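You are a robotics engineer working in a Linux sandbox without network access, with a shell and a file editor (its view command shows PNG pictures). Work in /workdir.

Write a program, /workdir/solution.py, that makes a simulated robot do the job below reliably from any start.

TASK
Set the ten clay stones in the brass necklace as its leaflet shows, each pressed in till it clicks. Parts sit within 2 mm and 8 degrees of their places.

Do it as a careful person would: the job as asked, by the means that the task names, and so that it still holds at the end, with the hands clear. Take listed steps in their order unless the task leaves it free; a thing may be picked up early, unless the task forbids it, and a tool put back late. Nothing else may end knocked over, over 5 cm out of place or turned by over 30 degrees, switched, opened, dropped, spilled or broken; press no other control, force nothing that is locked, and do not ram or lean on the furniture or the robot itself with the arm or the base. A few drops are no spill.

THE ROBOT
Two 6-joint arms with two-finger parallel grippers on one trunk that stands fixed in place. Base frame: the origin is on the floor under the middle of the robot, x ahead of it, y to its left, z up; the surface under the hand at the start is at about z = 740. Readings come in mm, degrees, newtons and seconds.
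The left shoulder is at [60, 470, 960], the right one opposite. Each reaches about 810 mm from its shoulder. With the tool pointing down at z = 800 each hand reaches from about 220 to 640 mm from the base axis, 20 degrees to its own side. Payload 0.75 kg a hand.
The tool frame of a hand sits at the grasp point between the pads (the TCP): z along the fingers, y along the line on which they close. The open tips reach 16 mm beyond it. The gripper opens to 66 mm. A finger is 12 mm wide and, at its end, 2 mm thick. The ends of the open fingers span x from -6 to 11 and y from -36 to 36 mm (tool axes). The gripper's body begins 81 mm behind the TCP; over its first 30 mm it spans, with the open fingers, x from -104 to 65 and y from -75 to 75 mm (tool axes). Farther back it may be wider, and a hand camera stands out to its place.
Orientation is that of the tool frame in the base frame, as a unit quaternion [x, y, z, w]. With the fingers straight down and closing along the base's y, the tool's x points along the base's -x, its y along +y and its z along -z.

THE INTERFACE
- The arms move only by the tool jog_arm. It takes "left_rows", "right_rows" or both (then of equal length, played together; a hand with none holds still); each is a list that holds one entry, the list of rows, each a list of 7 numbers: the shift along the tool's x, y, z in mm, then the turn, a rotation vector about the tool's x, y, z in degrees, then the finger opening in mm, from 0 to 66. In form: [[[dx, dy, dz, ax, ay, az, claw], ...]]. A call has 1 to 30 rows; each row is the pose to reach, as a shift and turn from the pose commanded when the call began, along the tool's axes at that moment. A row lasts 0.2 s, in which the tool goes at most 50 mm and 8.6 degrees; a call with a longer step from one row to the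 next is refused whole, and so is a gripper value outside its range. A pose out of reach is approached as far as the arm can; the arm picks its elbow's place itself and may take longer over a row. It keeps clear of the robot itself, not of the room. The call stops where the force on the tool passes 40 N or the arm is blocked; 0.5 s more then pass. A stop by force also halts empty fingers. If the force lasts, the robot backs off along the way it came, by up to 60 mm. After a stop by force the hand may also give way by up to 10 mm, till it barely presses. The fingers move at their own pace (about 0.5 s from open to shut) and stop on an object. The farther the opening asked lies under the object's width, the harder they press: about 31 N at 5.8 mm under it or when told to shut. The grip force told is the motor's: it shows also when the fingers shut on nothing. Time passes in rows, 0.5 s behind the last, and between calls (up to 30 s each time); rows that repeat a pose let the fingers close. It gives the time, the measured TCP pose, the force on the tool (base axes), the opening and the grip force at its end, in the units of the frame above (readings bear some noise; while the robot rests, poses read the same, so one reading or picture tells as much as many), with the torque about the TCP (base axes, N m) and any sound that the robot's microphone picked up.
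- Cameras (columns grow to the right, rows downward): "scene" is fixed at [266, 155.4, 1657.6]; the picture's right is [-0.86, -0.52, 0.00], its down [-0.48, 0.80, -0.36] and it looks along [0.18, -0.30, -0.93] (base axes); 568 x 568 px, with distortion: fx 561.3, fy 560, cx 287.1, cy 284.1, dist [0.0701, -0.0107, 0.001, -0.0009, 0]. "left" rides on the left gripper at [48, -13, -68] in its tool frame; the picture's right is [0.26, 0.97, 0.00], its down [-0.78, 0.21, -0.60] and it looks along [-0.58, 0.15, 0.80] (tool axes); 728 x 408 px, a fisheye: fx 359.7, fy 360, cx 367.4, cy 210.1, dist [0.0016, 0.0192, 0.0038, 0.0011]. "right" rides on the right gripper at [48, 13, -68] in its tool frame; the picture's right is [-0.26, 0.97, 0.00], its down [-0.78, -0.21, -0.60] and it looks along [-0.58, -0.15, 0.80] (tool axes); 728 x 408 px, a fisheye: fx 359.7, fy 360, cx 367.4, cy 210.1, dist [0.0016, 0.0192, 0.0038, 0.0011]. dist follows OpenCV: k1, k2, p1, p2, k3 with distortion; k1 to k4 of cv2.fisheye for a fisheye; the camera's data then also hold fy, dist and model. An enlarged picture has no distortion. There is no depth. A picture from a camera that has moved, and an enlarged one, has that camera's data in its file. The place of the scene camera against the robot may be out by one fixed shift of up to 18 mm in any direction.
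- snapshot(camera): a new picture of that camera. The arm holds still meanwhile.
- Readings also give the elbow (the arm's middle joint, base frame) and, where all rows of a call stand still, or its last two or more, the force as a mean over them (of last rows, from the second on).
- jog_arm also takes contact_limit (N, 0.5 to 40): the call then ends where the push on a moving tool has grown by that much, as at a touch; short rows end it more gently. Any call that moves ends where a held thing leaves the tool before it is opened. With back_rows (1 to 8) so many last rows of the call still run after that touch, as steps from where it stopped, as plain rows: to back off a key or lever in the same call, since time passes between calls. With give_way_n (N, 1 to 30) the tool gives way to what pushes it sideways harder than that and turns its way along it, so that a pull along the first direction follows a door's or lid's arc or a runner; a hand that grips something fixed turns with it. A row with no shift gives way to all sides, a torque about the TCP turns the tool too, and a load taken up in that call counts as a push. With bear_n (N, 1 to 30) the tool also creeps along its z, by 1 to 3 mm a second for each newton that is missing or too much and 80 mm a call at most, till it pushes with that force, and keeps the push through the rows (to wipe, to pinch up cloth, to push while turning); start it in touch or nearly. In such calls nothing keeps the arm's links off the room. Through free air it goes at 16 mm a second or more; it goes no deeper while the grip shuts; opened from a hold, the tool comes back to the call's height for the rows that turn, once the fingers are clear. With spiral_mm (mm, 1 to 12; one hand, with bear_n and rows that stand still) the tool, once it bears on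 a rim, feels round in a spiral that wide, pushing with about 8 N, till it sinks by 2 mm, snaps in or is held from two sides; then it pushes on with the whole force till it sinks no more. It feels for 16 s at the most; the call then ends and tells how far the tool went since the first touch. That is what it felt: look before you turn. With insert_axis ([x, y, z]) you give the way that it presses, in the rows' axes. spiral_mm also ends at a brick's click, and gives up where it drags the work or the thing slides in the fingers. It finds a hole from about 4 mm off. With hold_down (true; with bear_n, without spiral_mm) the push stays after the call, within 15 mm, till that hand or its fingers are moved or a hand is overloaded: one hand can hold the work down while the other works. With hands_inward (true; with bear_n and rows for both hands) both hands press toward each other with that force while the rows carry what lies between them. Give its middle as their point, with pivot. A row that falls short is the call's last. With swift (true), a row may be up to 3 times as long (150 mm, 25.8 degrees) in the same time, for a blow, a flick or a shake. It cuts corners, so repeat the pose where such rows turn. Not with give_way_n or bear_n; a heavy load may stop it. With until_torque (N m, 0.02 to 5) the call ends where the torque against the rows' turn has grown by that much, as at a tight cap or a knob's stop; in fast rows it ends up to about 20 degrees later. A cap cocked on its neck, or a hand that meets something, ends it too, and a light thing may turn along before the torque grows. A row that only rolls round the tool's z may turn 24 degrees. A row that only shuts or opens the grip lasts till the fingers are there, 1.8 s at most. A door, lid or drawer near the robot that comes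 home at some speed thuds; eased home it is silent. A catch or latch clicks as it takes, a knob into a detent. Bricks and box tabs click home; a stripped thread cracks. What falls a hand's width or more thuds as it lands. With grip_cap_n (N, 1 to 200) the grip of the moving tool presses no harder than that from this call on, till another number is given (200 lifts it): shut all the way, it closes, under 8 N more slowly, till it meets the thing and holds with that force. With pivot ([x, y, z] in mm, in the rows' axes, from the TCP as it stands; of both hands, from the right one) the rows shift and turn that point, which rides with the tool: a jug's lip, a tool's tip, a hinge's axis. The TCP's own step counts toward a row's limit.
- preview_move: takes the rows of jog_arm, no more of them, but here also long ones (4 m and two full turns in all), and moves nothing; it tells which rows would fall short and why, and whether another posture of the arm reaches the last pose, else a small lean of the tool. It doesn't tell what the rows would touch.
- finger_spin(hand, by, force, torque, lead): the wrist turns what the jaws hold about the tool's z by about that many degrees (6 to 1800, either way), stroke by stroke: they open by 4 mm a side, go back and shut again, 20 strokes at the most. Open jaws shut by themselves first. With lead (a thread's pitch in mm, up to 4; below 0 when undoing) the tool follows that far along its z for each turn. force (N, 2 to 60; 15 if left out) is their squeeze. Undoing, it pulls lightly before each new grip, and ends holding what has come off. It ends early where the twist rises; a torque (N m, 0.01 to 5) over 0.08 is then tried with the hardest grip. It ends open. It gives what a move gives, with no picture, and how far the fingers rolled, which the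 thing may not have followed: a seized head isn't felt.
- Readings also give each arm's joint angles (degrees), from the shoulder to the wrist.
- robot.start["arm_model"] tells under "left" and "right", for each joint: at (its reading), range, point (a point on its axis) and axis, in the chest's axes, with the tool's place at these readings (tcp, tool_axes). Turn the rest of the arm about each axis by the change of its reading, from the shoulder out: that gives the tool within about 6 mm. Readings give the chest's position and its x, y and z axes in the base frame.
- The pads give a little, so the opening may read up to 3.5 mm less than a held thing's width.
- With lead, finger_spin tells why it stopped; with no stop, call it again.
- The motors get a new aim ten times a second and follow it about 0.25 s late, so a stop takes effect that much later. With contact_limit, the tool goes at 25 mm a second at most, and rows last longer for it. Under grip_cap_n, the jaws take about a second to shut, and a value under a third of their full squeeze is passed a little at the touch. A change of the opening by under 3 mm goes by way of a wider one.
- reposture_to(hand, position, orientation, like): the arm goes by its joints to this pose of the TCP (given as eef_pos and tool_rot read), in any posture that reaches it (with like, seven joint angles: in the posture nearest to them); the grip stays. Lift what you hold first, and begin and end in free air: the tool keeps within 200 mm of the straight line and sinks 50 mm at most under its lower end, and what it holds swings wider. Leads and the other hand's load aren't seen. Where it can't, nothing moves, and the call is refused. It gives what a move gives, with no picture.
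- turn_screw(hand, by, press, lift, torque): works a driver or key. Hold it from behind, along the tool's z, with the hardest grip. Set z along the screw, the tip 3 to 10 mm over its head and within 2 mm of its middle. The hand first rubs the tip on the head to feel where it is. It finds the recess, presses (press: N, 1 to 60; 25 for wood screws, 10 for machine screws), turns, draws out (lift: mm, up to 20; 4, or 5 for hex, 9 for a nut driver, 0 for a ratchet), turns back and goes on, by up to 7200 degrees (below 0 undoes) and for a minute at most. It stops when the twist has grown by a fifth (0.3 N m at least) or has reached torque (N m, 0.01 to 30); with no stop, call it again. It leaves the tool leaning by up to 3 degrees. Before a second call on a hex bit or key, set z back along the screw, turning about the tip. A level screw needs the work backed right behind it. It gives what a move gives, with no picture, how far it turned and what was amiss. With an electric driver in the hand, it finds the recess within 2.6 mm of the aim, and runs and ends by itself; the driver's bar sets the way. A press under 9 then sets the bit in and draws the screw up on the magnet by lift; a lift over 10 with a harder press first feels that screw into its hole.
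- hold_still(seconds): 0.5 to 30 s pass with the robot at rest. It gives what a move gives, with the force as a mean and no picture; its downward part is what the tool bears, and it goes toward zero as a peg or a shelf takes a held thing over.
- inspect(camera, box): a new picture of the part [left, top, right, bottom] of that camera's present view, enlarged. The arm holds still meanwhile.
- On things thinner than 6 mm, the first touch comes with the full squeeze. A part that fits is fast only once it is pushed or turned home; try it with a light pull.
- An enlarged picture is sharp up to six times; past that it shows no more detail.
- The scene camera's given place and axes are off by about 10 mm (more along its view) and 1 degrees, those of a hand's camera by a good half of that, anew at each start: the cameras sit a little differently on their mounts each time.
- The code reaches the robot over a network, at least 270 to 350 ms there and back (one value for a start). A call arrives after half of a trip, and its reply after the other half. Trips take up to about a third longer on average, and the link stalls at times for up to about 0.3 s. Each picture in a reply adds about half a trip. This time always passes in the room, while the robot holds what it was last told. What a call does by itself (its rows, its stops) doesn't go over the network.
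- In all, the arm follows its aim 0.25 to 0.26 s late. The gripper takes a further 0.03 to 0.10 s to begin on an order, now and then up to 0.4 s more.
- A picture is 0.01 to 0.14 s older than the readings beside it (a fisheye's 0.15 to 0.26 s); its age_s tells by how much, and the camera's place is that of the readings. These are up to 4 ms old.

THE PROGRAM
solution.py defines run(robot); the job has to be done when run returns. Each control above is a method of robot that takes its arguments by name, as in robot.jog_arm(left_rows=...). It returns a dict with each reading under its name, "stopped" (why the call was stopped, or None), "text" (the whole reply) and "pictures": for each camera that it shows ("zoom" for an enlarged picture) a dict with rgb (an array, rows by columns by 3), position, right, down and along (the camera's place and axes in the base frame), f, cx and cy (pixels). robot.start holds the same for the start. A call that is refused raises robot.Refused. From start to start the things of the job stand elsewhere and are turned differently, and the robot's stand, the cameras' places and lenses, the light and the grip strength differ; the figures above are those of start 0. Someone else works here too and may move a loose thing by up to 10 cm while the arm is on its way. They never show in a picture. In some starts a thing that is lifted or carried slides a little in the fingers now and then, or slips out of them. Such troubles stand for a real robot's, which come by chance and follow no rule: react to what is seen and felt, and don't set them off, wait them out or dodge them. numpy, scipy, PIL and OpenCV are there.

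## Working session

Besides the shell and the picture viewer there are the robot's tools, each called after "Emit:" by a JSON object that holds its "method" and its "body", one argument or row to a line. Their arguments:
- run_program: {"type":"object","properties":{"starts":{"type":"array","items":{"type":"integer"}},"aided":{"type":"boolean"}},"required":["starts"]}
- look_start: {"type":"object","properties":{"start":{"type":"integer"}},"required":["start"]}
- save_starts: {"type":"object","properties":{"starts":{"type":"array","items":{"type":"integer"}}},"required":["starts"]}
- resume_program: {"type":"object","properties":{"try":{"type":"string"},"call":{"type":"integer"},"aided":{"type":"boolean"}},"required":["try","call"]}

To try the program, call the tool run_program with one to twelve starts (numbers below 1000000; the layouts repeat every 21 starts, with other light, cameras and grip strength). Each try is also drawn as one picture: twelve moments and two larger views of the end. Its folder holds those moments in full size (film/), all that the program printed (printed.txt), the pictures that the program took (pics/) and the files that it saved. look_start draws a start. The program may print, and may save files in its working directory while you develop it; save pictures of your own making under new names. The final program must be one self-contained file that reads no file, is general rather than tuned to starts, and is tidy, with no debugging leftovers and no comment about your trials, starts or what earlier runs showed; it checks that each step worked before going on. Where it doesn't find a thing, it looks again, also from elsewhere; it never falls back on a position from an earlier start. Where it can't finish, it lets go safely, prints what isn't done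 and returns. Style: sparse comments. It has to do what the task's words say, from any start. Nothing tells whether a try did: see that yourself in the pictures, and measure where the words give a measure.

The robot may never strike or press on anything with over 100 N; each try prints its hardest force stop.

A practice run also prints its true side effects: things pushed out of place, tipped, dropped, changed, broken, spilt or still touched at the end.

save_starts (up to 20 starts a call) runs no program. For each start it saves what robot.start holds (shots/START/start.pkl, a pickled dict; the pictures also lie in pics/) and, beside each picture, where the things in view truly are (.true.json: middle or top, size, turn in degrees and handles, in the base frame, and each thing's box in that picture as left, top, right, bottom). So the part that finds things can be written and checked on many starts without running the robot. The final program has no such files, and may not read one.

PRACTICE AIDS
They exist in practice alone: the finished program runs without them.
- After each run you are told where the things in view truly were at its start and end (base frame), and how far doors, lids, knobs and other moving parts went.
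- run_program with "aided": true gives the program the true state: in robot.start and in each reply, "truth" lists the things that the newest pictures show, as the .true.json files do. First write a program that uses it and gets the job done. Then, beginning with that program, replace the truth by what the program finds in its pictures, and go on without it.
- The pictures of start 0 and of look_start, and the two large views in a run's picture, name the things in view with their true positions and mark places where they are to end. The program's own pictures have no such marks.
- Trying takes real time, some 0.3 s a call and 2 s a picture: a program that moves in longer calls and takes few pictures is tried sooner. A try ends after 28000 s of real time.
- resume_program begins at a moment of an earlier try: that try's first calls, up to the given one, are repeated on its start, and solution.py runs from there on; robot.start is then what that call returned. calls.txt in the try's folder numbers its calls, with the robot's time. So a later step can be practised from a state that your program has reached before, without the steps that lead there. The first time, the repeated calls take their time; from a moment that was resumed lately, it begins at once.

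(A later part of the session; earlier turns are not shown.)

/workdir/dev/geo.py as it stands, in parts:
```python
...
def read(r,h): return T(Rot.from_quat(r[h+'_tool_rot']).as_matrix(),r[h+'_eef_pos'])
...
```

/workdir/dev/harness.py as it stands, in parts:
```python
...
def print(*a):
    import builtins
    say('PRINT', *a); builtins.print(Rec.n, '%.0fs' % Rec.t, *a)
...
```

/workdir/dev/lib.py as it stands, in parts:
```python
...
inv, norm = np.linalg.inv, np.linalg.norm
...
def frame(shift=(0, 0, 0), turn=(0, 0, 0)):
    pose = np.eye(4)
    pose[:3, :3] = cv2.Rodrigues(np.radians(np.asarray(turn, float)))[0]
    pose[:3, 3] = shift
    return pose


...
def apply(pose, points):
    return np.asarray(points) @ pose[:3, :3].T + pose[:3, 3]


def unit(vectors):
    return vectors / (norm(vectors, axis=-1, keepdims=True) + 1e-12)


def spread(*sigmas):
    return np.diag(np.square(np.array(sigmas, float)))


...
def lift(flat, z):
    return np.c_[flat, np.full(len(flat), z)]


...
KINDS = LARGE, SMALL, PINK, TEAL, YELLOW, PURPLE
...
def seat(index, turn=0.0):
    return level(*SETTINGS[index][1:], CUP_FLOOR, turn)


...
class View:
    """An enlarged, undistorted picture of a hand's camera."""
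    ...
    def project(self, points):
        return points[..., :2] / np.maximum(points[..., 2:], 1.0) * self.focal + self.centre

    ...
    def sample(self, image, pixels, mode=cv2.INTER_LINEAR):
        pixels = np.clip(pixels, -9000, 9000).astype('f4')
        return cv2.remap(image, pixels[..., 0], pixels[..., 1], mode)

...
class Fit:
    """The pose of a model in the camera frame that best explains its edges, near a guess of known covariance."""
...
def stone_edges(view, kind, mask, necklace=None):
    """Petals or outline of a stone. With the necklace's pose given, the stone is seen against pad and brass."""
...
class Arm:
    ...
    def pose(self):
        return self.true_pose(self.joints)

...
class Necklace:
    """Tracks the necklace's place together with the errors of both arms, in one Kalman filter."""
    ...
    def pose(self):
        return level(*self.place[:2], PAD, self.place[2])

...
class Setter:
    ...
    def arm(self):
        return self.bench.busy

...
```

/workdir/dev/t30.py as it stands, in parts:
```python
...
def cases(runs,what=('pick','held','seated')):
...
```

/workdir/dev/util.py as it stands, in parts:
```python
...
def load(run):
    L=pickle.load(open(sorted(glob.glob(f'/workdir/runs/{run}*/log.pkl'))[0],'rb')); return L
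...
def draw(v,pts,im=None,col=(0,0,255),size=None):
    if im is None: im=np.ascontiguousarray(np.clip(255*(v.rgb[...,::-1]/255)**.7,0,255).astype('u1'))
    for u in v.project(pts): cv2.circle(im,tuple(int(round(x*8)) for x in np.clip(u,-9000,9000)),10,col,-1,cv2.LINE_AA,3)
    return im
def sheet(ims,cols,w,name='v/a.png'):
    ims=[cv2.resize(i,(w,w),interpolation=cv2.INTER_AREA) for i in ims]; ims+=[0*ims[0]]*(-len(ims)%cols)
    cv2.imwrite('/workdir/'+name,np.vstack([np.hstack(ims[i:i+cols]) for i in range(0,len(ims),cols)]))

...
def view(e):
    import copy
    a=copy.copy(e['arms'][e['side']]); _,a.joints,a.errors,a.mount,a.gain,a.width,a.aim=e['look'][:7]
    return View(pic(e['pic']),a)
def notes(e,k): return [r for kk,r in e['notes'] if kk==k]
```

View /workdir/v/a.png

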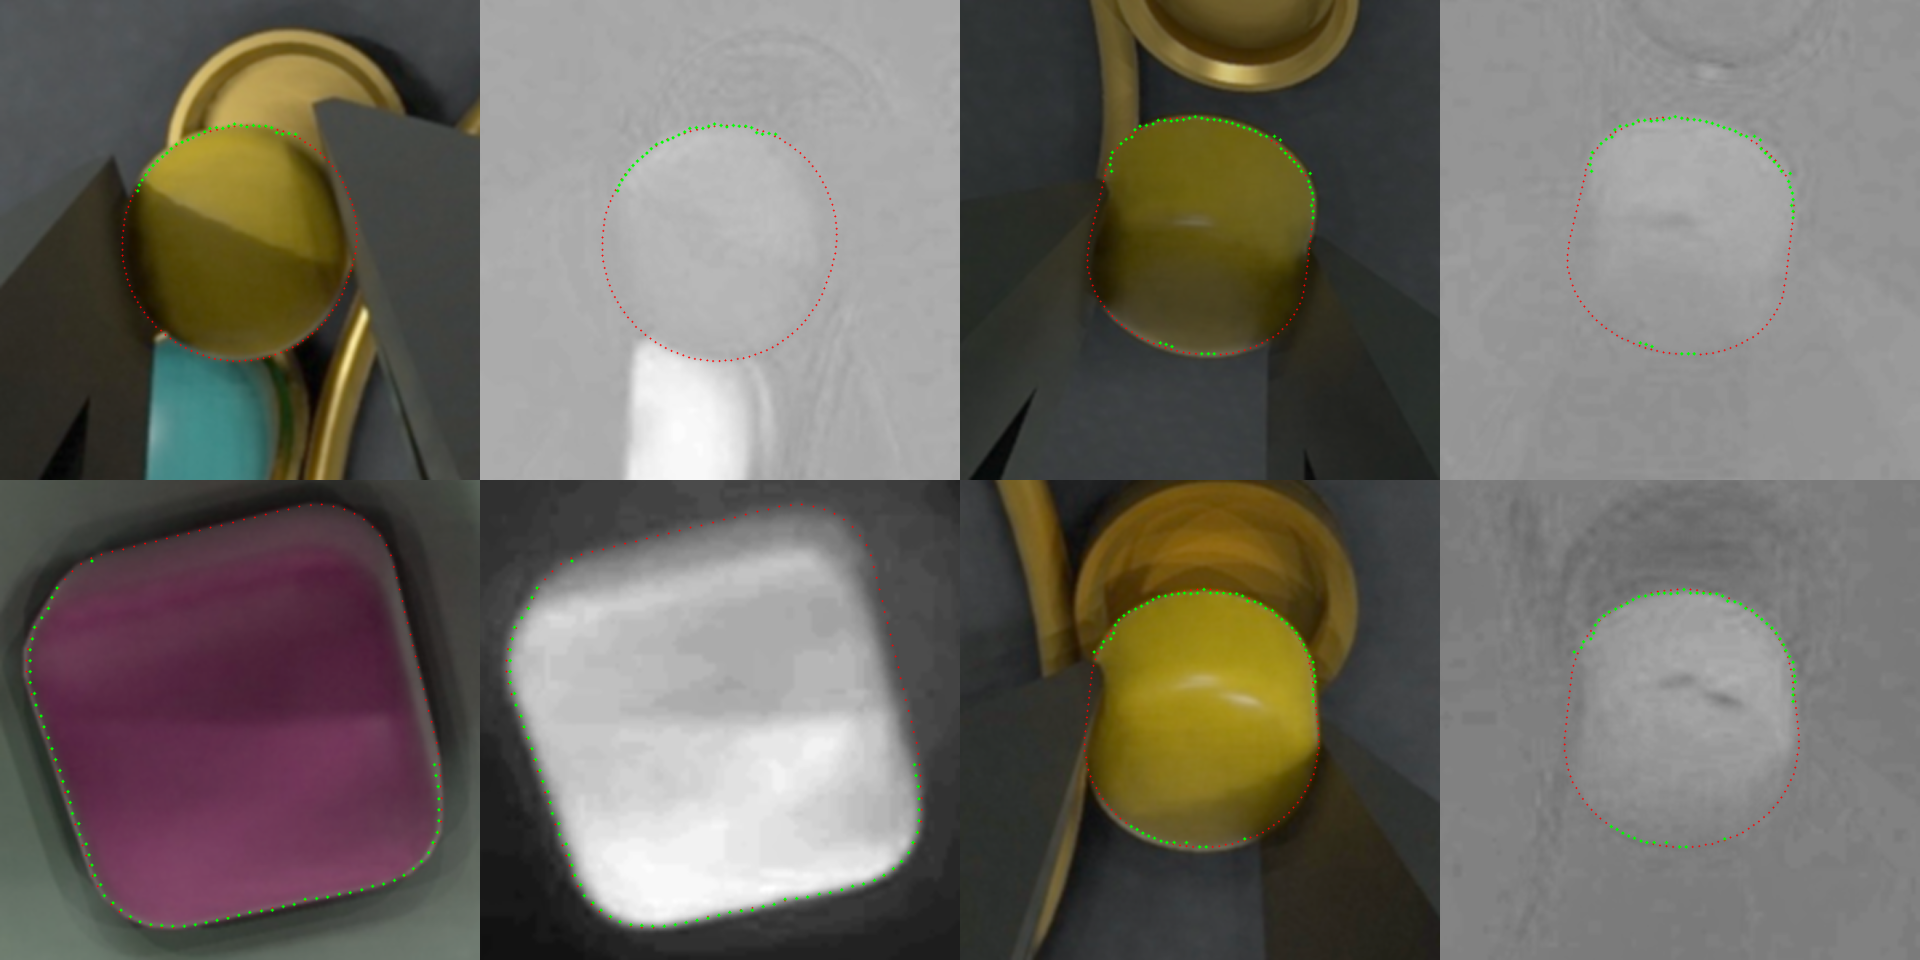

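```bash
cd /workdir/dev && cat > t31.py <<'E'
# builds a compact cache of close views of coloured stones
from t30 import *
out=[]
runs=[r.split('/')[-1] for r in sorted(glob.glob('/workdir/runs/01[23]_*'))]
for run,c,t,e,F in cases(runs):
    k=[k for k in KINDS if k.name==F[0][0]][0]
    if k.petal_length: continue
    v=view(e); r=F[0]; ctr=v.project(apply(r[1],[(0,0,5)]))[0].astype(int)
    R=int((k.radius+7)*v.focal/r[1][2,3]); x0,y0=np.maximum(ctr-R,0); x1,y1=ctr+R
    mask=v.clear
    if t=='seated':
        N=notes(e,'neckfit')[-1]; nk=Necklace([]); nk.filled=N[4]
        idx=min(range(10),key=lambda i:norm((N[0]@seat(i))[:3,3]-r[1][:3,3])); mask=nk.mask(v,N[0],idx)
    out.append(dict(run=run,c=c,t=t,kind=k.name,rgb=v.rgb[y0:y1,x0:x1].astype('f2'),clear=mask[y0:y1,x0:x1].copy(),centre=v.centre-(x0,y0),focal=v.focal,
        camera=v.camera,mount=v.arm.mount,guess=r[4][0],behind=r[5],pose=r[1],share=r[3],opening=v.opening))
pickle.dump(out,open('close.pkl','wb')); print(len(out))
E
time python3 t31.py; ls -la close.pkl
```

```text
1124
-rw-r--r-- 1 agent agent 593872624 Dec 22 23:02 close.pkl
real	0m14.768s
user	0m12.719s
sys	0m1.972s
```

```bash
cd /workdir/dev && cat > t32.py <<'E'
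from util import *
import lib
C=pickle.load(open('close.pkl','rb'))
K={k.name:k for k in KINDS}
def mk(c):
    v=View.__new__(View); v.rgb=c['rgb'].astype('f4'); v.clear=c['clear']; v.centre=c['centre']; v.focal=c['focal']; return v
class E2(Edges):
    mu=1; lam=1; low=.12
    def find(self, pose, reach):
        view = self.view
        points, ahead, outside = self.shape(pose)
        at = view.project(apply(pose, points))
        along = unit(view.project(apply(pose, ahead)) - at)
        across = along[:, ::-1] * (1, -1)
        across *= np.sign(((view.project(apply(pose, outside)) - at) * across).sum(1))[:, None]
        step = max(0.5, reach / 30)
        offsets = np.arange(-reach - 2 * step, reach + 2.1 * step, step)
        lines = at[:, None] + offsets[:, None] * across[:, None]
        profile = sum(view.sample(self.image, lines + k * along[:, None]) for k in (-1.5, 0, 1.5)) / 3
        clear = view.sample(self.mask, lines, cv2.INTER_NEAREST) > 0
        s = (profile[:, :-2] - profile[:, 2:]) / (2 * step)
        slope = self.resp(s,profile)
        left, mid, right = slope[:, :-2], slope[:, 1:-1], slope[:, 2:]
        offsets = offsets[2:-2]
        peaks = mid * ((mid >= left) & (mid >= right) & clear[:, :-4] & clear[:, 4:])
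        best = np.arange(len(at)), np.argmax(peaks * np.exp(-0.5 * (offsets / reach) ** 2), axis=1)
        bend = np.minimum(left[best] - 2 * mid[best] + right[best], -1e-9)
        offset = offsets[best[1]] + step * np.clip(0.5 * (left[best] - right[best]) / bend, -1, 1)
        visible = clear[:, clear.shape[1] // 2]
        found = visible & (peaks[best] > self.faintest)
        return points[found], (at + offset[:, None] * across)[found], across[found], visible.sum()
def variant(name):
    def f(v,k,behind):
        e=stone_edges(v,k,v.clear,behind)
        if name=='old': return e
        e.__class__=E2; e.image=np.sqrt(v.rgb+10); t=k.tints[0 if behind is None else -1]
        mu,low=name
        if mu=='max':
            e.resp=lambda s,p:(s@k.tints.T).max(-1)
        elif mu=='norm': e.resp=lambda s,p:norm(s,axis=-1)
        else: e.resp=lambda s,p:np.maximum((s@k.tints.T).max(-1),0)+mu*norm(s,axis=-1)
        e.faintest=low; return e
    return f
def run(name,show=False):
    f=variant(name); rows=[]; last=None; nh=0
    for c in C:
        v=mk(c); k=K[c['kind']]; g=c['guess']
        if c['t']=='pick':
            if c['behind'] is not None: last=None; continue
            cov,reach=spread(3,3,1,.3,.3,4),3
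        elif c['t']=='held':
            nh+=1
            if last is None or nh>3: continue
            ih=c['mount']@last; a=apply(ih,lift(k.outline,5))[:,1]; g=inv(c['mount'])@frame((0,-(a.min()+a.max())/2,0))@ih
            cov,reach=spread(.8,.8,.6,1,1,2),1.5
        else: cov,reach=spread(.5,.5,1.2,2,2,2),1.5
        reaches=np.maximum(np.geomspace(reach,.45,4)*v.focal/g[2,3],2)
        F=Fit([f(v,k,c['behind'])],g,cov,reaches)
        pitch=np.degrees(np.arcsin((c['camera']@inv(c['mount']))[2,0]))
        if c['t']=='pick': last=F.pose; nh=0; d=(c['camera']@F.pose)[2,3]-740; rows.append(('pick',k.name,F.share,F.matched,d,0,0,pitch,c['run'],c['c']))
        elif c['t']=='held':
            d=(c['camera']@F.pose-c['camera']@g)[:3,3]; rows.append(('held',k.name,F.share,F.matched,d[2],norm(d[:2]),norm(F.change[3:5]),pitch,c['run'],c['c']))
        else: rows.append(('seated',k.name,F.share,F.matched,F.change[2],norm(F.change[:2]),norm(F.change[3:5]),pitch,c['run'],c['c']))
    print('==',name)
    for t in('pick','held','seated'):
        s=''
        for k in KINDS[2:]:
            R=np.array([r[2:8] for r in rows if r[0]==t and r[1]==k.name],float)
            s+=f' | {k.name[:4]} sh {R[:,0].min():.2f}/{np.percentile(R[:,0],10):.2f} z {R[:,2].mean():+.2f}±{R[:,2].std():.2f}'+(f' xy {np.sqrt((R[:,3]**2).mean()):.2f} t{np.sqrt((R[:,4]**2).mean()):.1f}' if t!='pick' else '         ')
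        print(t[:4],s)
    return rows
if __name__=='__main__':
    for n in ['old',('max',.1),('norm',.12),(.5,.15),(1,.22)]: run(n)
E
time python3 t32.py
```

```text
== old
pick  | pink sh 0.56/0.77 z -0.58±0.73          | teal sh 0.62/0.75 z -0.66±1.15          | yell sh 0.88/0.93 z -0.31±1.12          | purp sh 0.80/0.89 z -0.24±0.99         
held  | pink sh 0.08/0.95 z +0.38±0.87 xy 0.53 t0.4 | teal sh 0.58/0.86 z +0.61±0.50 xy 0.51 t0.5 | yell sh 0.12/0.62 z -0.08±0.33 xy 0.61 t0.4 | purp sh 0.45/0.94 z +0.49±0.63 xy 0.56 t0.3
seat  | pink sh 0.66/0.82 z +0.62±0.74 xy 0.38 t2.2 | teal sh 0.35/0.84 z +0.47±0.74 xy 0.30 t1.2 | yell sh 0.70/0.80 z +0.26±0.45 xy 0.35 t1.3 | purp sh 0.91/0.94 z +1.11±0.75 xy 0.34 t1.4
== ('max', 0.1)
pick  | pink sh 0.65/0.75 z -0.87±0.88          | teal sh 0.80/0.85 z -1.24±1.13          | yell sh 0.80/0.86 z -0.72±0.92          | purp sh 0.88/0.94 z -0.52±1.14         
held  | pink sh 0.08/0.82 z +0.73±0.84 xy 0.74 t0.6 | teal sh 0.35/0.79 z +1.00±0.56 xy 0.70 t0.7 | yell sh 0.45/0.80 z +0.29±0.65 xy 0.68 t0.9 | purp sh 0.51/0.89 z +0.93±0.85 xy 0.78 t0.6
seat  | pink sh 0.64/0.79 z +1.49±0.85 xy 0.62 t3.1 | teal sh 0.39/0.75 z +1.02±0.93 xy 0.39 t1.7 | yell sh 0.78/0.83 z -0.11±0.91 xy 0.50 t1.6 | purp sh 0.73/0.89 z +1.82±0.86 xy 0.52 t1.5
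== ('norm', 0.12)
pick  | pink sh 0.86/0.91 z +0.18±0.79          | teal sh 0.85/0.92 z -0.22±0.80          | yell sh 0.75/0.85 z +0.11±1.01          | purp sh 0.78/0.88 z -0.45±0.73         
held  | pink sh 0.34/0.88 z +0.42±0.68 xy 0.57 t0.5 | teal sh 0.83/0.94 z +0.90±0.63 xy 0.54 t0.5 | yell sh 0.62/0.93 z +0.80±0.62 xy 0.48 t0.7 | purp sh 0.63/0.94 z +0.92±0.69 xy 0.67 t0.4
seat  | pink sh 0.72/0.82 z +1.68±0.96 xy 0.72 t2.2 | teal sh 0.47/0.93 z +1.32±0.89 xy 0.54 t0.9 | yell sh 0.80/0.91 z +2.27±0.42 xy 0.73 t1.2 | purp sh 0.88/0.91 z +1.74±0.86 xy 0.58 t1.0
== (0.5, 0.15)
pick  | pink sh 0.87/0.93 z -0.04±0.73          | teal sh 0.87/0.94 z -0.51±0.82          | yell sh 0.82/0.91 z -0.28±0.95          | purp sh 0.87/0.90 z -0.36±0.79         
held  | pink sh 0.31/0.95 z +0.54±0.83 xy 0.61 t0.5 | teal sh 0.72/0.92 z +1.08±0.53 xy 0.63 t0.5 | yell sh 0.47/0.91 z +0.96±0.60 xy 0.59 t0.7 | purp sh 0.57/0.94 z +0.93±0.74 xy 0.74 t0.4
seat  | pink sh 0.78/0.91 z +1.43±0.89 xy 0.54 t2.2 | teal sh 0.46/0.93 z +1.35±0.82 xy 0.51 t1.0 | yell sh 0.85/0.92 z +2.12±0.51 xy 0.63 t1.2 | purp sh 0.91/0.92 z +1.78±0.90 xy 0.56 t1.1
== (1, 0.22)
pick  | pink sh 0.87/0.92 z +0.06±0.75          | teal sh 0.84/0.94 z -0.36±0.71          | yell sh 0.79/0.88 z -0.07±1.02          | purp sh 0.87/0.91 z -0.39±0.76         
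held  | pink sh 0.30/0.93 z +0.47±0.76 xy 0.59 t0.5 | teal sh 0.73/0.94 z +1.01±0.54 xy 0.58 t0.5 | yell sh 0.49/0.90 z +0.93±0.63 xy 0.52 t0.7 | purp sh 0.61/0.94 z +0.93±0.67 xy 0.77 t0.4
seat  | pink sh 0.78/0.87 z +1.48±0.89 xy 0.58 t2.0 | teal sh 0.44/0.94 z +1.33±0.84 xy 0.53 t1.0 | yell sh 0.86/0.92 z +2.21±0.48 xy 0.69 t1.1 | purp sh 0.91/0.93 z +1.76±0.88 xy 0.56 t1.1
real	0m32.911s
user	0m31.890s
sys	0m0.794s
```

```bash
cd /workdir/dev && python3 - <<'E'
import re
s=open('t32.py').read()
s=s.replace("""        mu,low=name
""","""        mu,low,gam=name
        e.image=(v.rgb+10)**gam
        def N(s,p): return s*0.5/gam*(p.mean((1,2),keepdims=True))**((0.5-gam)/gam)
""").replace("e.resp=lambda s,p:norm(s,axis=-1)","e.resp=lambda s,p:norm(N(s,p),axis=-1)").replace("np.maximum((s@k.tints.T).max(-1),0)+mu*norm(s,axis=-1)","np.maximum((N(s,p)@k.tints.T).max(-1),0)+mu*norm(N(s,p),axis=-1)")
s=s.replace("rows.append(('seated',","rows.append(('snapped' if (c['run'],c['c']>300) in(('013_start11',True),('013_start12',True)) and c['c'] not in(386,404,412,302) else 'seated',")
s=s.replace("    return rows\n","    print('snapped',[(r[1][:2],round(float(r[4])+.5,1),round(float(r[2]),2)) for r in rows if r[0]=='snapped'])\n    return rows\n")
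s=s.replace("['old',('max',.1),('norm',.12),(.5,.15),(1,.22)]","['old',(1,.22,.5),(1,.22,1),(1,.22,2),(.5,.15,1),('norm',.12,1),('norm',.12,2)]")
open('t32.py','w').write(s)
E
python3 t32.py
```

```text
== old
pick  | pink sh 0.56/0.77 z -0.58±0.73          | teal sh 0.62/0.75 z -0.66±1.15          | yell sh 0.88/0.93 z -0.31±1.12          | purp sh 0.80/0.89 z -0.24±0.99         
held  | pink sh 0.08/0.95 z +0.38±0.87 xy 0.53 t0.4 | teal sh 0.58/0.86 z +0.61±0.50 xy 0.51 t0.5 | yell sh 0.12/0.62 z -0.08±0.33 xy 0.61 t0.4 | purp sh 0.45/0.94 z +0.49±0.63 xy 0.56 t0.3
seat  | pink sh 0.66/0.80 z +0.85±0.63 xy 0.41 t2.4 | teal sh 0.35/0.90 z +0.62±0.63 xy 0.27 t1.2 | yell sh 0.70/0.80 z +0.26±0.45 xy 0.35 t1.3 | purp sh 0.91/0.94 z +1.11±0.75 xy 0.34 t1.4
snapped [('pi', 0.2, 1.0), ('pi', 0.2, 0.99), ('pi', 0.1, 0.97), ('pi', -0.1, 0.97), ('te', 0.9, 0.79), ('te', 1.1, 0.76), ('pi', 0.3, 0.96), ('pi', -0.0, 0.93), ('pi', 0.4, 1.0), ('pi', 0.1, 0.99), ('te', 0.0, 0.87), ('te', -0.1, 0.82), ('te', -0.3, 0.83), ('te', -1.1, 0.88)]
== (1, 0.22, 0.5)
pick  | pink sh 0.87/0.92 z +0.06±0.75          | teal sh 0.84/0.94 z -0.36±0.71          | yell sh 0.79/0.88 z -0.07±1.02          | purp sh 0.87/0.91 z -0.39±0.76         
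held  | pink sh 0.30/0.93 z +0.47±0.76 xy 0.59 t0.5 | teal sh 0.73/0.94 z +1.01±0.54 xy 0.58 t0.5 | yell sh 0.49/0.90 z +0.93±0.63 xy 0.52 t0.7 | purp sh 0.61/0.94 z +0.93±0.67 xy 0.77 t0.4
seat  | pink sh 0.78/0.86 z +1.77±0.73 xy 0.63 t1.8 | teal sh 0.44/0.98 z +1.49±0.80 xy 0.53 t1.0 | yell sh 0.86/0.92 z +2.21±0.48 xy 0.69 t1.1 | purp sh 0.91/0.93 z +1.76±0.88 xy 0.56 t1.1
snapped [('pi', 1.3, 0.96), ('pi', 0.6, 0.96), ('pi', 0.7, 0.98), ('pi', 0.8, 1.0), ('te', 1.2, 0.9), ('te', 1.4, 0.87), ('pi', 0.6, 0.94), ('pi', 0.6, 0.93), ('pi', 0.8, 0.94), ('pi', 0.6, 0.96), ('te', 0.5, 0.93), ('te', 0.6, 0.97), ('te', 0.8, 0.94), ('te', 0.9, 0.97)]
== (1, 0.22, 1)
pick  | pink sh 0.91/0.94 z +0.11±0.78          | teal sh 0.87/0.94 z -0.26±0.71          | yell sh 0.76/0.93 z +0.23±0.92          | purp sh 0.88/0.94 z -0.26±0.81         
held  | pink sh 0.28/0.91 z +0.26±0.78 xy 0.51 t0.5 | teal sh 0.92/0.96 z +0.77±0.57 xy 0.51 t0.4 | yell sh 0.58/0.94 z +0.63±0.47 xy 0.42 t0.5 | purp sh 0.52/0.95 z +0.64±0.64 xy 0.62 t0.3
seat  | pink sh 0.75/0.86 z +1.43±0.71 xy 0.55 t2.2 | teal sh 0.47/0.98 z +1.20±0.74 xy 0.43 t0.9 | yell sh 0.79/0.93 z +1.96±0.46 xy 0.58 t1.1 | purp sh 0.86/0.90 z +1.41±0.85 xy 0.43 t0.9
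snapped [('pi', 0.5, 0.94), ('pi', 0.5, 0.97), ('pi', 0.5, 0.97), ('pi', 0.6, 0.99), ('te', 1.1, 0.92), ('te', 1.0, 0.92), ('pi', 0.5, 0.97), ('pi', 0.5, 0.97), ('pi', 0.6, 0.97), ('pi', 0.4, 0.97), ('te', 0.3, 0.93), ('te', 1.0, 0.91), ('te', 0.6, 0.93), ('te', 0.7, 0.97)]
== (1, 0.22, 2)
pick  | pink sh 0.91/0.96 z +0.09±0.76          | teal sh 0.87/0.94 z -0.06±0.69          | yell sh 0.97/0.98 z +0.27±0.88          | purp sh 0.90/0.94 z -0.13±0.78         
held  | pink sh 0.27/0.82 z +0.08±0.78 xy 0.47 t0.4 | teal sh 0.89/0.96 z +0.40±0.50 xy 0.43 t0.3 | yell sh 0.41/0.92 z +0.47±0.31 xy 0.43 t0.5 | purp sh 0.59/0.94 z +0.30±0.53 xy 0.54 t0.3
seat  | pink sh 0.68/0.83 z +0.92±0.98 xy 0.67 t3.1 | teal sh 0.47/0.95 z +0.82±0.61 xy 0.31 t0.8 | yell sh 0.91/0.92 z +1.68±0.49 xy 0.51 t1.5 | purp sh 0.83/0.86 z +0.89±0.84 xy 0.43 t1.2
snapped [('pi', 0.5, 0.94), ('pi', 0.5, 0.98), ('pi', 0.3, 0.97), ('pi', 0.4, 0.92), ('te', 1.0, 0.81), ('te', 0.4, 0.88), ('pi', 0.5, 0.98), ('pi', 0.4, 0.97), ('pi', 0.4, 0.96), ('pi', 0.2, 0.92), ('te', 0.1, 0.92), ('te', 2.2, 0.73), ('te', 0.3, 0.93), ('te', 0.4, 0.97)]
== (0.5, 0.15, 1)
pick  | pink sh 0.90/0.96 z +0.05±0.75          | teal sh 0.86/0.96 z -0.28±0.69          | yell sh 0.87/0.93 z +0.19±0.94          | purp sh 0.91/0.95 z -0.22±0.83         
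held  | pink sh 0.34/0.88 z +0.28±0.80 xy 0.51 t0.4 | teal sh 0.89/0.96 z +0.78±0.57 xy 0.51 t0.4 | yell sh 0.51/0.94 z +0.66±0.47 xy 0.42 t0.6 | purp sh 0.55/0.95 z +0.62±0.65 xy 0.60 t0.3
seat  | pink sh 0.78/0.91 z +1.35±0.70 xy 0.50 t2.2 | teal sh 0.49/0.96 z +1.17±0.64 xy 0.40 t0.9 | yell sh 0.92/0.96 z +1.89±0.47 xy 0.54 t1.1 | purp sh 0.86/0.91 z +1.37±0.84 xy 0.42 t0.9
snapped [('pi', 0.5, 0.96), ('pi', 0.5, 0.98), ('pi', 0.5, 0.97), ('pi', 0.5, 0.99), ('te', 1.0, 0.89), ('te', 1.8, 0.82), ('pi', 0.5, 0.97), ('pi', 0.5, 0.97), ('pi', 0.6, 0.97), ('pi', 0.4, 0.97), ('te', 0.3, 0.92), ('te', 0.3, 0.91), ('te', 0.6, 0.93), ('te', 0.7, 0.97)]
== ('norm', 0.12, 1)
pick  | pink sh 0.86/0.93 z +0.18±0.79          | teal sh 0.83/0.93 z -0.16±0.80          | yell sh 0.80/0.89 z +0.28±0.89          | purp sh 0.76/0.89 z -0.38±0.77         
held  | pink sh 0.27/0.68 z +0.30±0.69 xy 0.52 t0.6 | teal sh 0.85/0.93 z +0.76±0.63 xy 0.51 t0.4 | yell sh 0.44/0.93 z +0.62±0.48 xy 0.42 t0.6 | purp sh 0.57/0.95 z +0.72±0.63 xy 0.63 t0.3
seat  | pink sh 0.74/0.80 z +1.73±0.84 xy 0.74 t2.3 | teal sh 0.44/0.96 z +1.27±0.79 xy 0.47 t0.9 | yell sh 0.77/0.91 z +2.09±0.42 xy 0.66 t1.2 | purp sh 0.88/0.92 z +1.48±0.86 xy 0.47 t0.8
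snapped [('pi', 1.2, 0.97), ('pi', 0.5, 0.97), ('pi', 0.5, 0.97), ('pi', 0.6, 1.0), ('te', 1.1, 0.92), ('te', 1.0, 0.93), ('pi', 0.5, 0.97), ('pi', 0.6, 0.93), ('pi', 0.7, 0.95), ('pi', 0.5, 0.95), ('te', 0.4, 0.94), ('te', 1.1, 0.97), ('te', 0.7, 0.94), ('te', 0.8, 1.0)]
== ('norm', 0.12, 2)
pick  | pink sh 0.88/0.95 z +0.11±0.78          | teal sh 0.84/0.91 z -0.04±0.86          | yell sh 0.89/0.95 z +0.29±0.87          | purp sh 0.86/0.89 z -0.28±0.75         
held  | pink sh 0.29/0.65 z +0.18±0.72 xy 0.55 t0.6 | teal sh 0.83/0.94 z +0.50±0.59 xy 0.50 t0.4 | yell sh 0.56/0.91 z +0.49±0.33 xy 0.44 t0.5 | purp sh 0.61/0.95 z +0.44±0.53 xy 0.60 t0.3
seat  | pink sh 0.58/0.77 z +1.27±0.89 xy 0.68 t2.4 | teal sh 0.46/0.94 z +0.98±0.69 xy 0.38 t0.9 | yell sh 0.78/0.90 z +1.78±0.44 xy 0.56 t1.6 | purp sh 0.82/0.86 z +1.06±0.91 xy 0.40 t0.8
snapped [('pi', 1.1, 0.97), ('pi', 0.4, 0.97), ('pi', 0.4, 0.97), ('pi', 0.4, 0.98), ('te', 1.1, 0.82), ('te', 1.3, 0.81), ('pi', 0.5, 0.98), ('pi', 0.5, 0.96), ('pi', 0.5, 0.96), ('pi', 0.3, 0.93), ('te', 0.2, 0.93), ('te', 1.9, 0.78), ('te', 0.5, 0.93), ('te', 0.6, 0.97)]
```

```bash
cd /workdir/dev && cat > t33.py <<'E'
from t32 import *
for n in [(.5,.15,1.5),(.5,.15,2),(.3,.12,2)]:
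    rows=run(n); print([(r[0][:2],r[1][:2],round(float(r[2]),2),r[3],r[8][-7:],r[9]) for r in rows if r[2]<.78])
E
python3 t33.py
```

```text
== (0.5, 0.15, 1.5)
pick  | pink sh 0.91/0.97 z +0.06±0.77          | teal sh 0.81/0.97 z -0.09±0.68          | yell sh 0.94/0.98 z +0.27±0.89          | purp sh 0.92/0.97 z -0.14±0.80         
held  | pink sh 0.32/0.86 z +0.12±0.79 xy 0.48 t0.4 | teal sh 0.95/0.97 z +0.46±0.51 xy 0.44 t0.3 | yell sh 0.44/0.94 z +0.52±0.34 xy 0.41 t0.5 | purp sh 0.55/0.95 z +0.39±0.57 xy 0.54 t0.3
seat  | pink sh 0.73/0.90 z +1.09±0.75 xy 0.48 t2.7 | teal sh 0.47/0.95 z +0.90±0.61 xy 0.32 t0.8 | yell sh 0.85/0.94 z +1.74±0.46 xy 0.49 t1.1 | purp sh 0.85/0.90 z +1.06±0.82 xy 0.39 t0.8
snapped [('pi', 0.5, 0.97), ('pi', 0.5, 0.98), ('pi', 0.4, 0.97), ('pi', 0.4, 0.95), ('te', 1.0, 0.88), ('te', 0.4, 0.9), ('pi', 0.5, 0.99), ('pi', 0.4, 0.97), ('pi', 0.5, 0.98), ('pi', 0.3, 0.95), ('te', 0.2, 0.91), ('te', 2.3, 0.73), ('te', 0.3, 0.93), ('te', 0.5, 0.96)]
[('he', 'pi', 0.57, 48, 'start16', 141), ('he', 'pi', 0.62, 49, 'start16', 143), ('he', 'pu', 0.55, 41, 'start16', 279), ('he', 'pu', 0.6, 45, 'start16', 281), ('he', 'pu', 0.69, 51, 'start16', 283), ('se', 'te', 0.47, 44, 'start25', 221), ('he', 'pi', 0.42, 34, '_start9', 147), ('se', 'pi', 0.73, 88, '_start0', 179), ('se', 'pi', 0.76, 91, 'start10', 194), ('sn', 'te', 0.73, 88, 'start12', 374), ('he', 'ye', 0.44, 17, '_start2', 249), ('he', 'ye', 0.68, 27, '_start2', 253), ('he', 'pi', 0.38, 31, '_start7', 143), ('he', 'pi', 0.32, 26, '_start7', 145), ('he', 'pi', 0.43, 26, '_start8', 119), ('he', 'pi', 0.45, 27, '_start8', 121), ('he', 'pi', 0.52, 31, '_start8', 123)]
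== (0.5, 0.15, 2)
pick  | pink sh 0.91/0.97 z +0.06±0.75          | teal sh 0.88/0.98 z +0.00±0.66          | yell sh 0.98/0.99 z +0.26±0.89          | purp sh 0.94/0.97 z -0.05±0.78         
held  | pink sh 0.28/0.75 z +0.07±0.78 xy 0.48 t0.6 | teal sh 0.90/0.96 z +0.29±0.49 xy 0.42 t0.3 | yell sh 0.46/0.94 z +0.46±0.31 xy 0.41 t0.5 | purp sh 0.54/0.95 z +0.23±0.52 xy 0.51 t0.3
seat  | pink sh 0.76/0.86 z +0.77±0.96 xy 0.64 t3.5 | teal sh 0.45/0.93 z +0.73±0.56 xy 0.28 t0.7 | yell sh 0.88/0.92 z +1.64±0.48 xy 0.48 t1.5 | purp sh 0.87/0.89 z +0.82±0.82 xy 0.42 t1.1
snapped [('pi', 0.5, 0.93), ('pi', 0.5, 0.97), ('pi', 0.2, 0.97), ('pi', -0.7, 0.92), ('te', 0.9, 0.81), ('te', 0.2, 0.89), ('pi', 0.5, 0.98), ('pi', 0.2, 0.95), ('pi', 0.4, 0.97), ('pi', 0.2, 0.92), ('te', 0.1, 0.89), ('te', 2.3, 0.74), ('te', 0.2, 0.92), ('te', -0.6, 0.8)]
[('he', 'pi', 0.67, 43, 'start16', 119), ('he', 'pi', 0.58, 48, 'start16', 141), ('he', 'pi', 0.68, 54, 'start16', 143), ('he', 'pu', 0.54, 41, 'start16', 279), ('he', 'pu', 0.58, 43, 'start16', 281), ('he', 'pu', 0.66, 49, 'start16', 283), ('se', 'te', 0.45, 42, 'start25', 221), ('he', 'ye', 0.7, 38, '_start5', 300), ('he', 'pi', 0.48, 38, '_start9', 147), ('he', 'pi', 0.45, 36, '_start9', 151), ('se', 'pi', 0.76, 91, 'start10', 194), ('he', 'pi', 0.76, 54, 'start12', 163), ('sn', 'te', 0.74, 89, 'start12', 374), ('he', 'ye', 0.46, 18, '_start2', 249), ('he', 'ye', 0.74, 29, '_start2', 251), ('he', 'ye', 0.68, 27, '_start2', 253), ('he', 'pi', 0.78, 60, '_start6', 116), ('he', 'pi', 0.51, 42, '_start7', 141), ('he', 'pi', 0.28, 22, '_start7', 143), ('he', 'pi', 0.43, 26, '_start8', 119), ('he', 'pi', 0.48, 29, '_start8', 121), ('he', 'pi', 0.47, 28, '_start8', 123)]
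== (0.3, 0.12, 2)
pick  | pink sh 0.90/0.98 z +0.02±0.75          | teal sh 0.89/0.98 z +0.01±0.60          | yell sh 0.98/0.99 z +0.25±0.90          | purp sh 0.94/0.97 z -0.02±0.77         
held  | pink sh 0.30/0.75 z +0.04±0.78 xy 0.50 t0.5 | teal sh 0.65/0.95 z +0.22±0.51 xy 0.42 t0.4 | yell sh 0.65/0.94 z +0.45±0.31 xy 0.42 t0.5 | purp sh 0.56/0.96 z +0.16±0.51 xy 0.49 t0.3
seat  | pink sh 0.67/0.86 z +0.69±0.92 xy 0.62 t3.5 | teal sh 0.45/0.92 z +0.64±0.55 xy 0.27 t0.6 | yell sh 0.81/0.92 z +1.60±0.47 xy 0.45 t1.4 | purp sh 0.86/0.89 z +0.77±0.80 xy 0.42 t1.2
snapped [('pi', 0.5, 0.94), ('pi', 0.5, 0.97), ('pi', 0.2, 0.97), ('pi', -0.7, 0.93), ('te', 0.9, 0.79), ('te', 0.2, 0.86), ('pi', 0.4, 0.96), ('pi', 0.1, 0.94), ('pi', 0.4, 0.96), ('pi', 0.1, 0.93), ('te', 0.1, 0.83), ('te', 2.4, 0.78), ('te', -0.4, 0.82), ('te', -0.8, 0.83)]
[('he', 'pi', 0.57, 37, 'start16', 119), ('he', 'pi', 0.34, 28, 'start16', 141), ('he', 'pi', 0.69, 55, 'start16', 143), ('he', 'pu', 0.56, 42, 'start16', 279), ('he', 'pu', 0.56, 42, 'start16', 281), ('he', 'pu', 0.64, 48, 'start16', 283), ('he', 'te', 0.65, 32, 'start25', 159), ('se', 'te', 0.45, 43, 'start25', 221), ('he', 'ye', 0.7, 38, '_start5', 300), ('he', 'pi', 0.46, 37, '_start9', 147), ('he', 'pi', 0.51, 40, '_start9', 151), ('se', 'pi', 0.67, 80, '_start0', 179), ('se', 'pi', 0.75, 90, 'start10', 194), ('he', 'te', 0.77, 44, 'start11', 184), ('he', 'pi', 0.76, 54, 'start12', 163), ('he', 'ye', 0.66, 25, '_start2', 249), ('he', 'ye', 0.75, 30, '_start2', 251), ('he', 'ye', 0.65, 26, '_start2', 253), ('he', 'pi', 0.4, 32, '_start7', 141), ('he', 'pi', 0.3, 24, '_start7', 143), ('he', 'pi', 0.48, 29, '_start8', 119), ('he', 'pi', 0.48, 29, '_start8', 121), ('he', 'pi', 0.49, 29, '_start8', 123)]
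```

```bash
cd /workdir/dev && cat > t34.py <<'E'
from t32 import *
f=variant((.5,.15,1.5)); ims=[]
for run_,cc in [('012_start16',141),('012_start9',147),('013_start7',143),('013_start8',119),('013_start2',249),('012_start16',279),('013_start12',374),('013_start0',179)]:
    c=[c for c in C if c['run']==run_ and c['c']==cc][0]; v=mk(c); k=K[c['kind']]
    E=f(v,k,c['behind']); pose=c['guess']
    F=Fit([E],pose,spread(.8,.8,.6,1,1,2),np.maximum(np.geomspace(1.5,.45,4)*v.focal/pose[2,3],2))
    pts,pix,acr,n=E.find(F.pose,2.7); s=640/v.rgb.shape[1]
    im=cv2.resize(draw(v,np.zeros((0,3))),None,fx=s,fy=s,interpolation=cv2.INTER_CUBIC)
    for u in v.project(apply(pose,E.shape(pose)[0])): cv2.circle(im,tuple(((u+.5)*s).astype(int)),1,(255,255,0),-1)
    for u in v.project(apply(F.pose,E.shape(F.pose)[0])): cv2.circle(im,tuple(((u+.5)*s).astype(int)),1,(0,0,255),-1)
    for u in pix: cv2.circle(im,tuple(((u+.5)*s).astype(int)),2,(0,255,0),-1)
    ims.append(im); print(cc,F.share,F.change)
sheet(ims,4,490)
E
python3 t34.py
```

```text
141 1.0 [-0.05  0.01  0.18 -0.01 -0.75  0.43]
147 0.4634146341463415 [ 0.27 -0.02 -0.53 -0.2  -0.19  0.31]
143 1.0 [ 0.07  0.19 -0.2   0.01  0.14  0.28]
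119 0.4 [ 0.13  0.22 -0.17 -0.03  0.13 -1.44]
249 0.5789473684210527 [ 0.39  1.05  0.14 -0.02 -0.09  0.11]
279 0.5526315789473685 [-0.04 -0.3  -0.06  0.02  0.05  2.15]
374 0.725 [-1.21 -0.44  1.65  0.18 -0.64  0.32]
179 0.975 [-0.36 -0.01  1.76  0.52  0.32  0.68]
```

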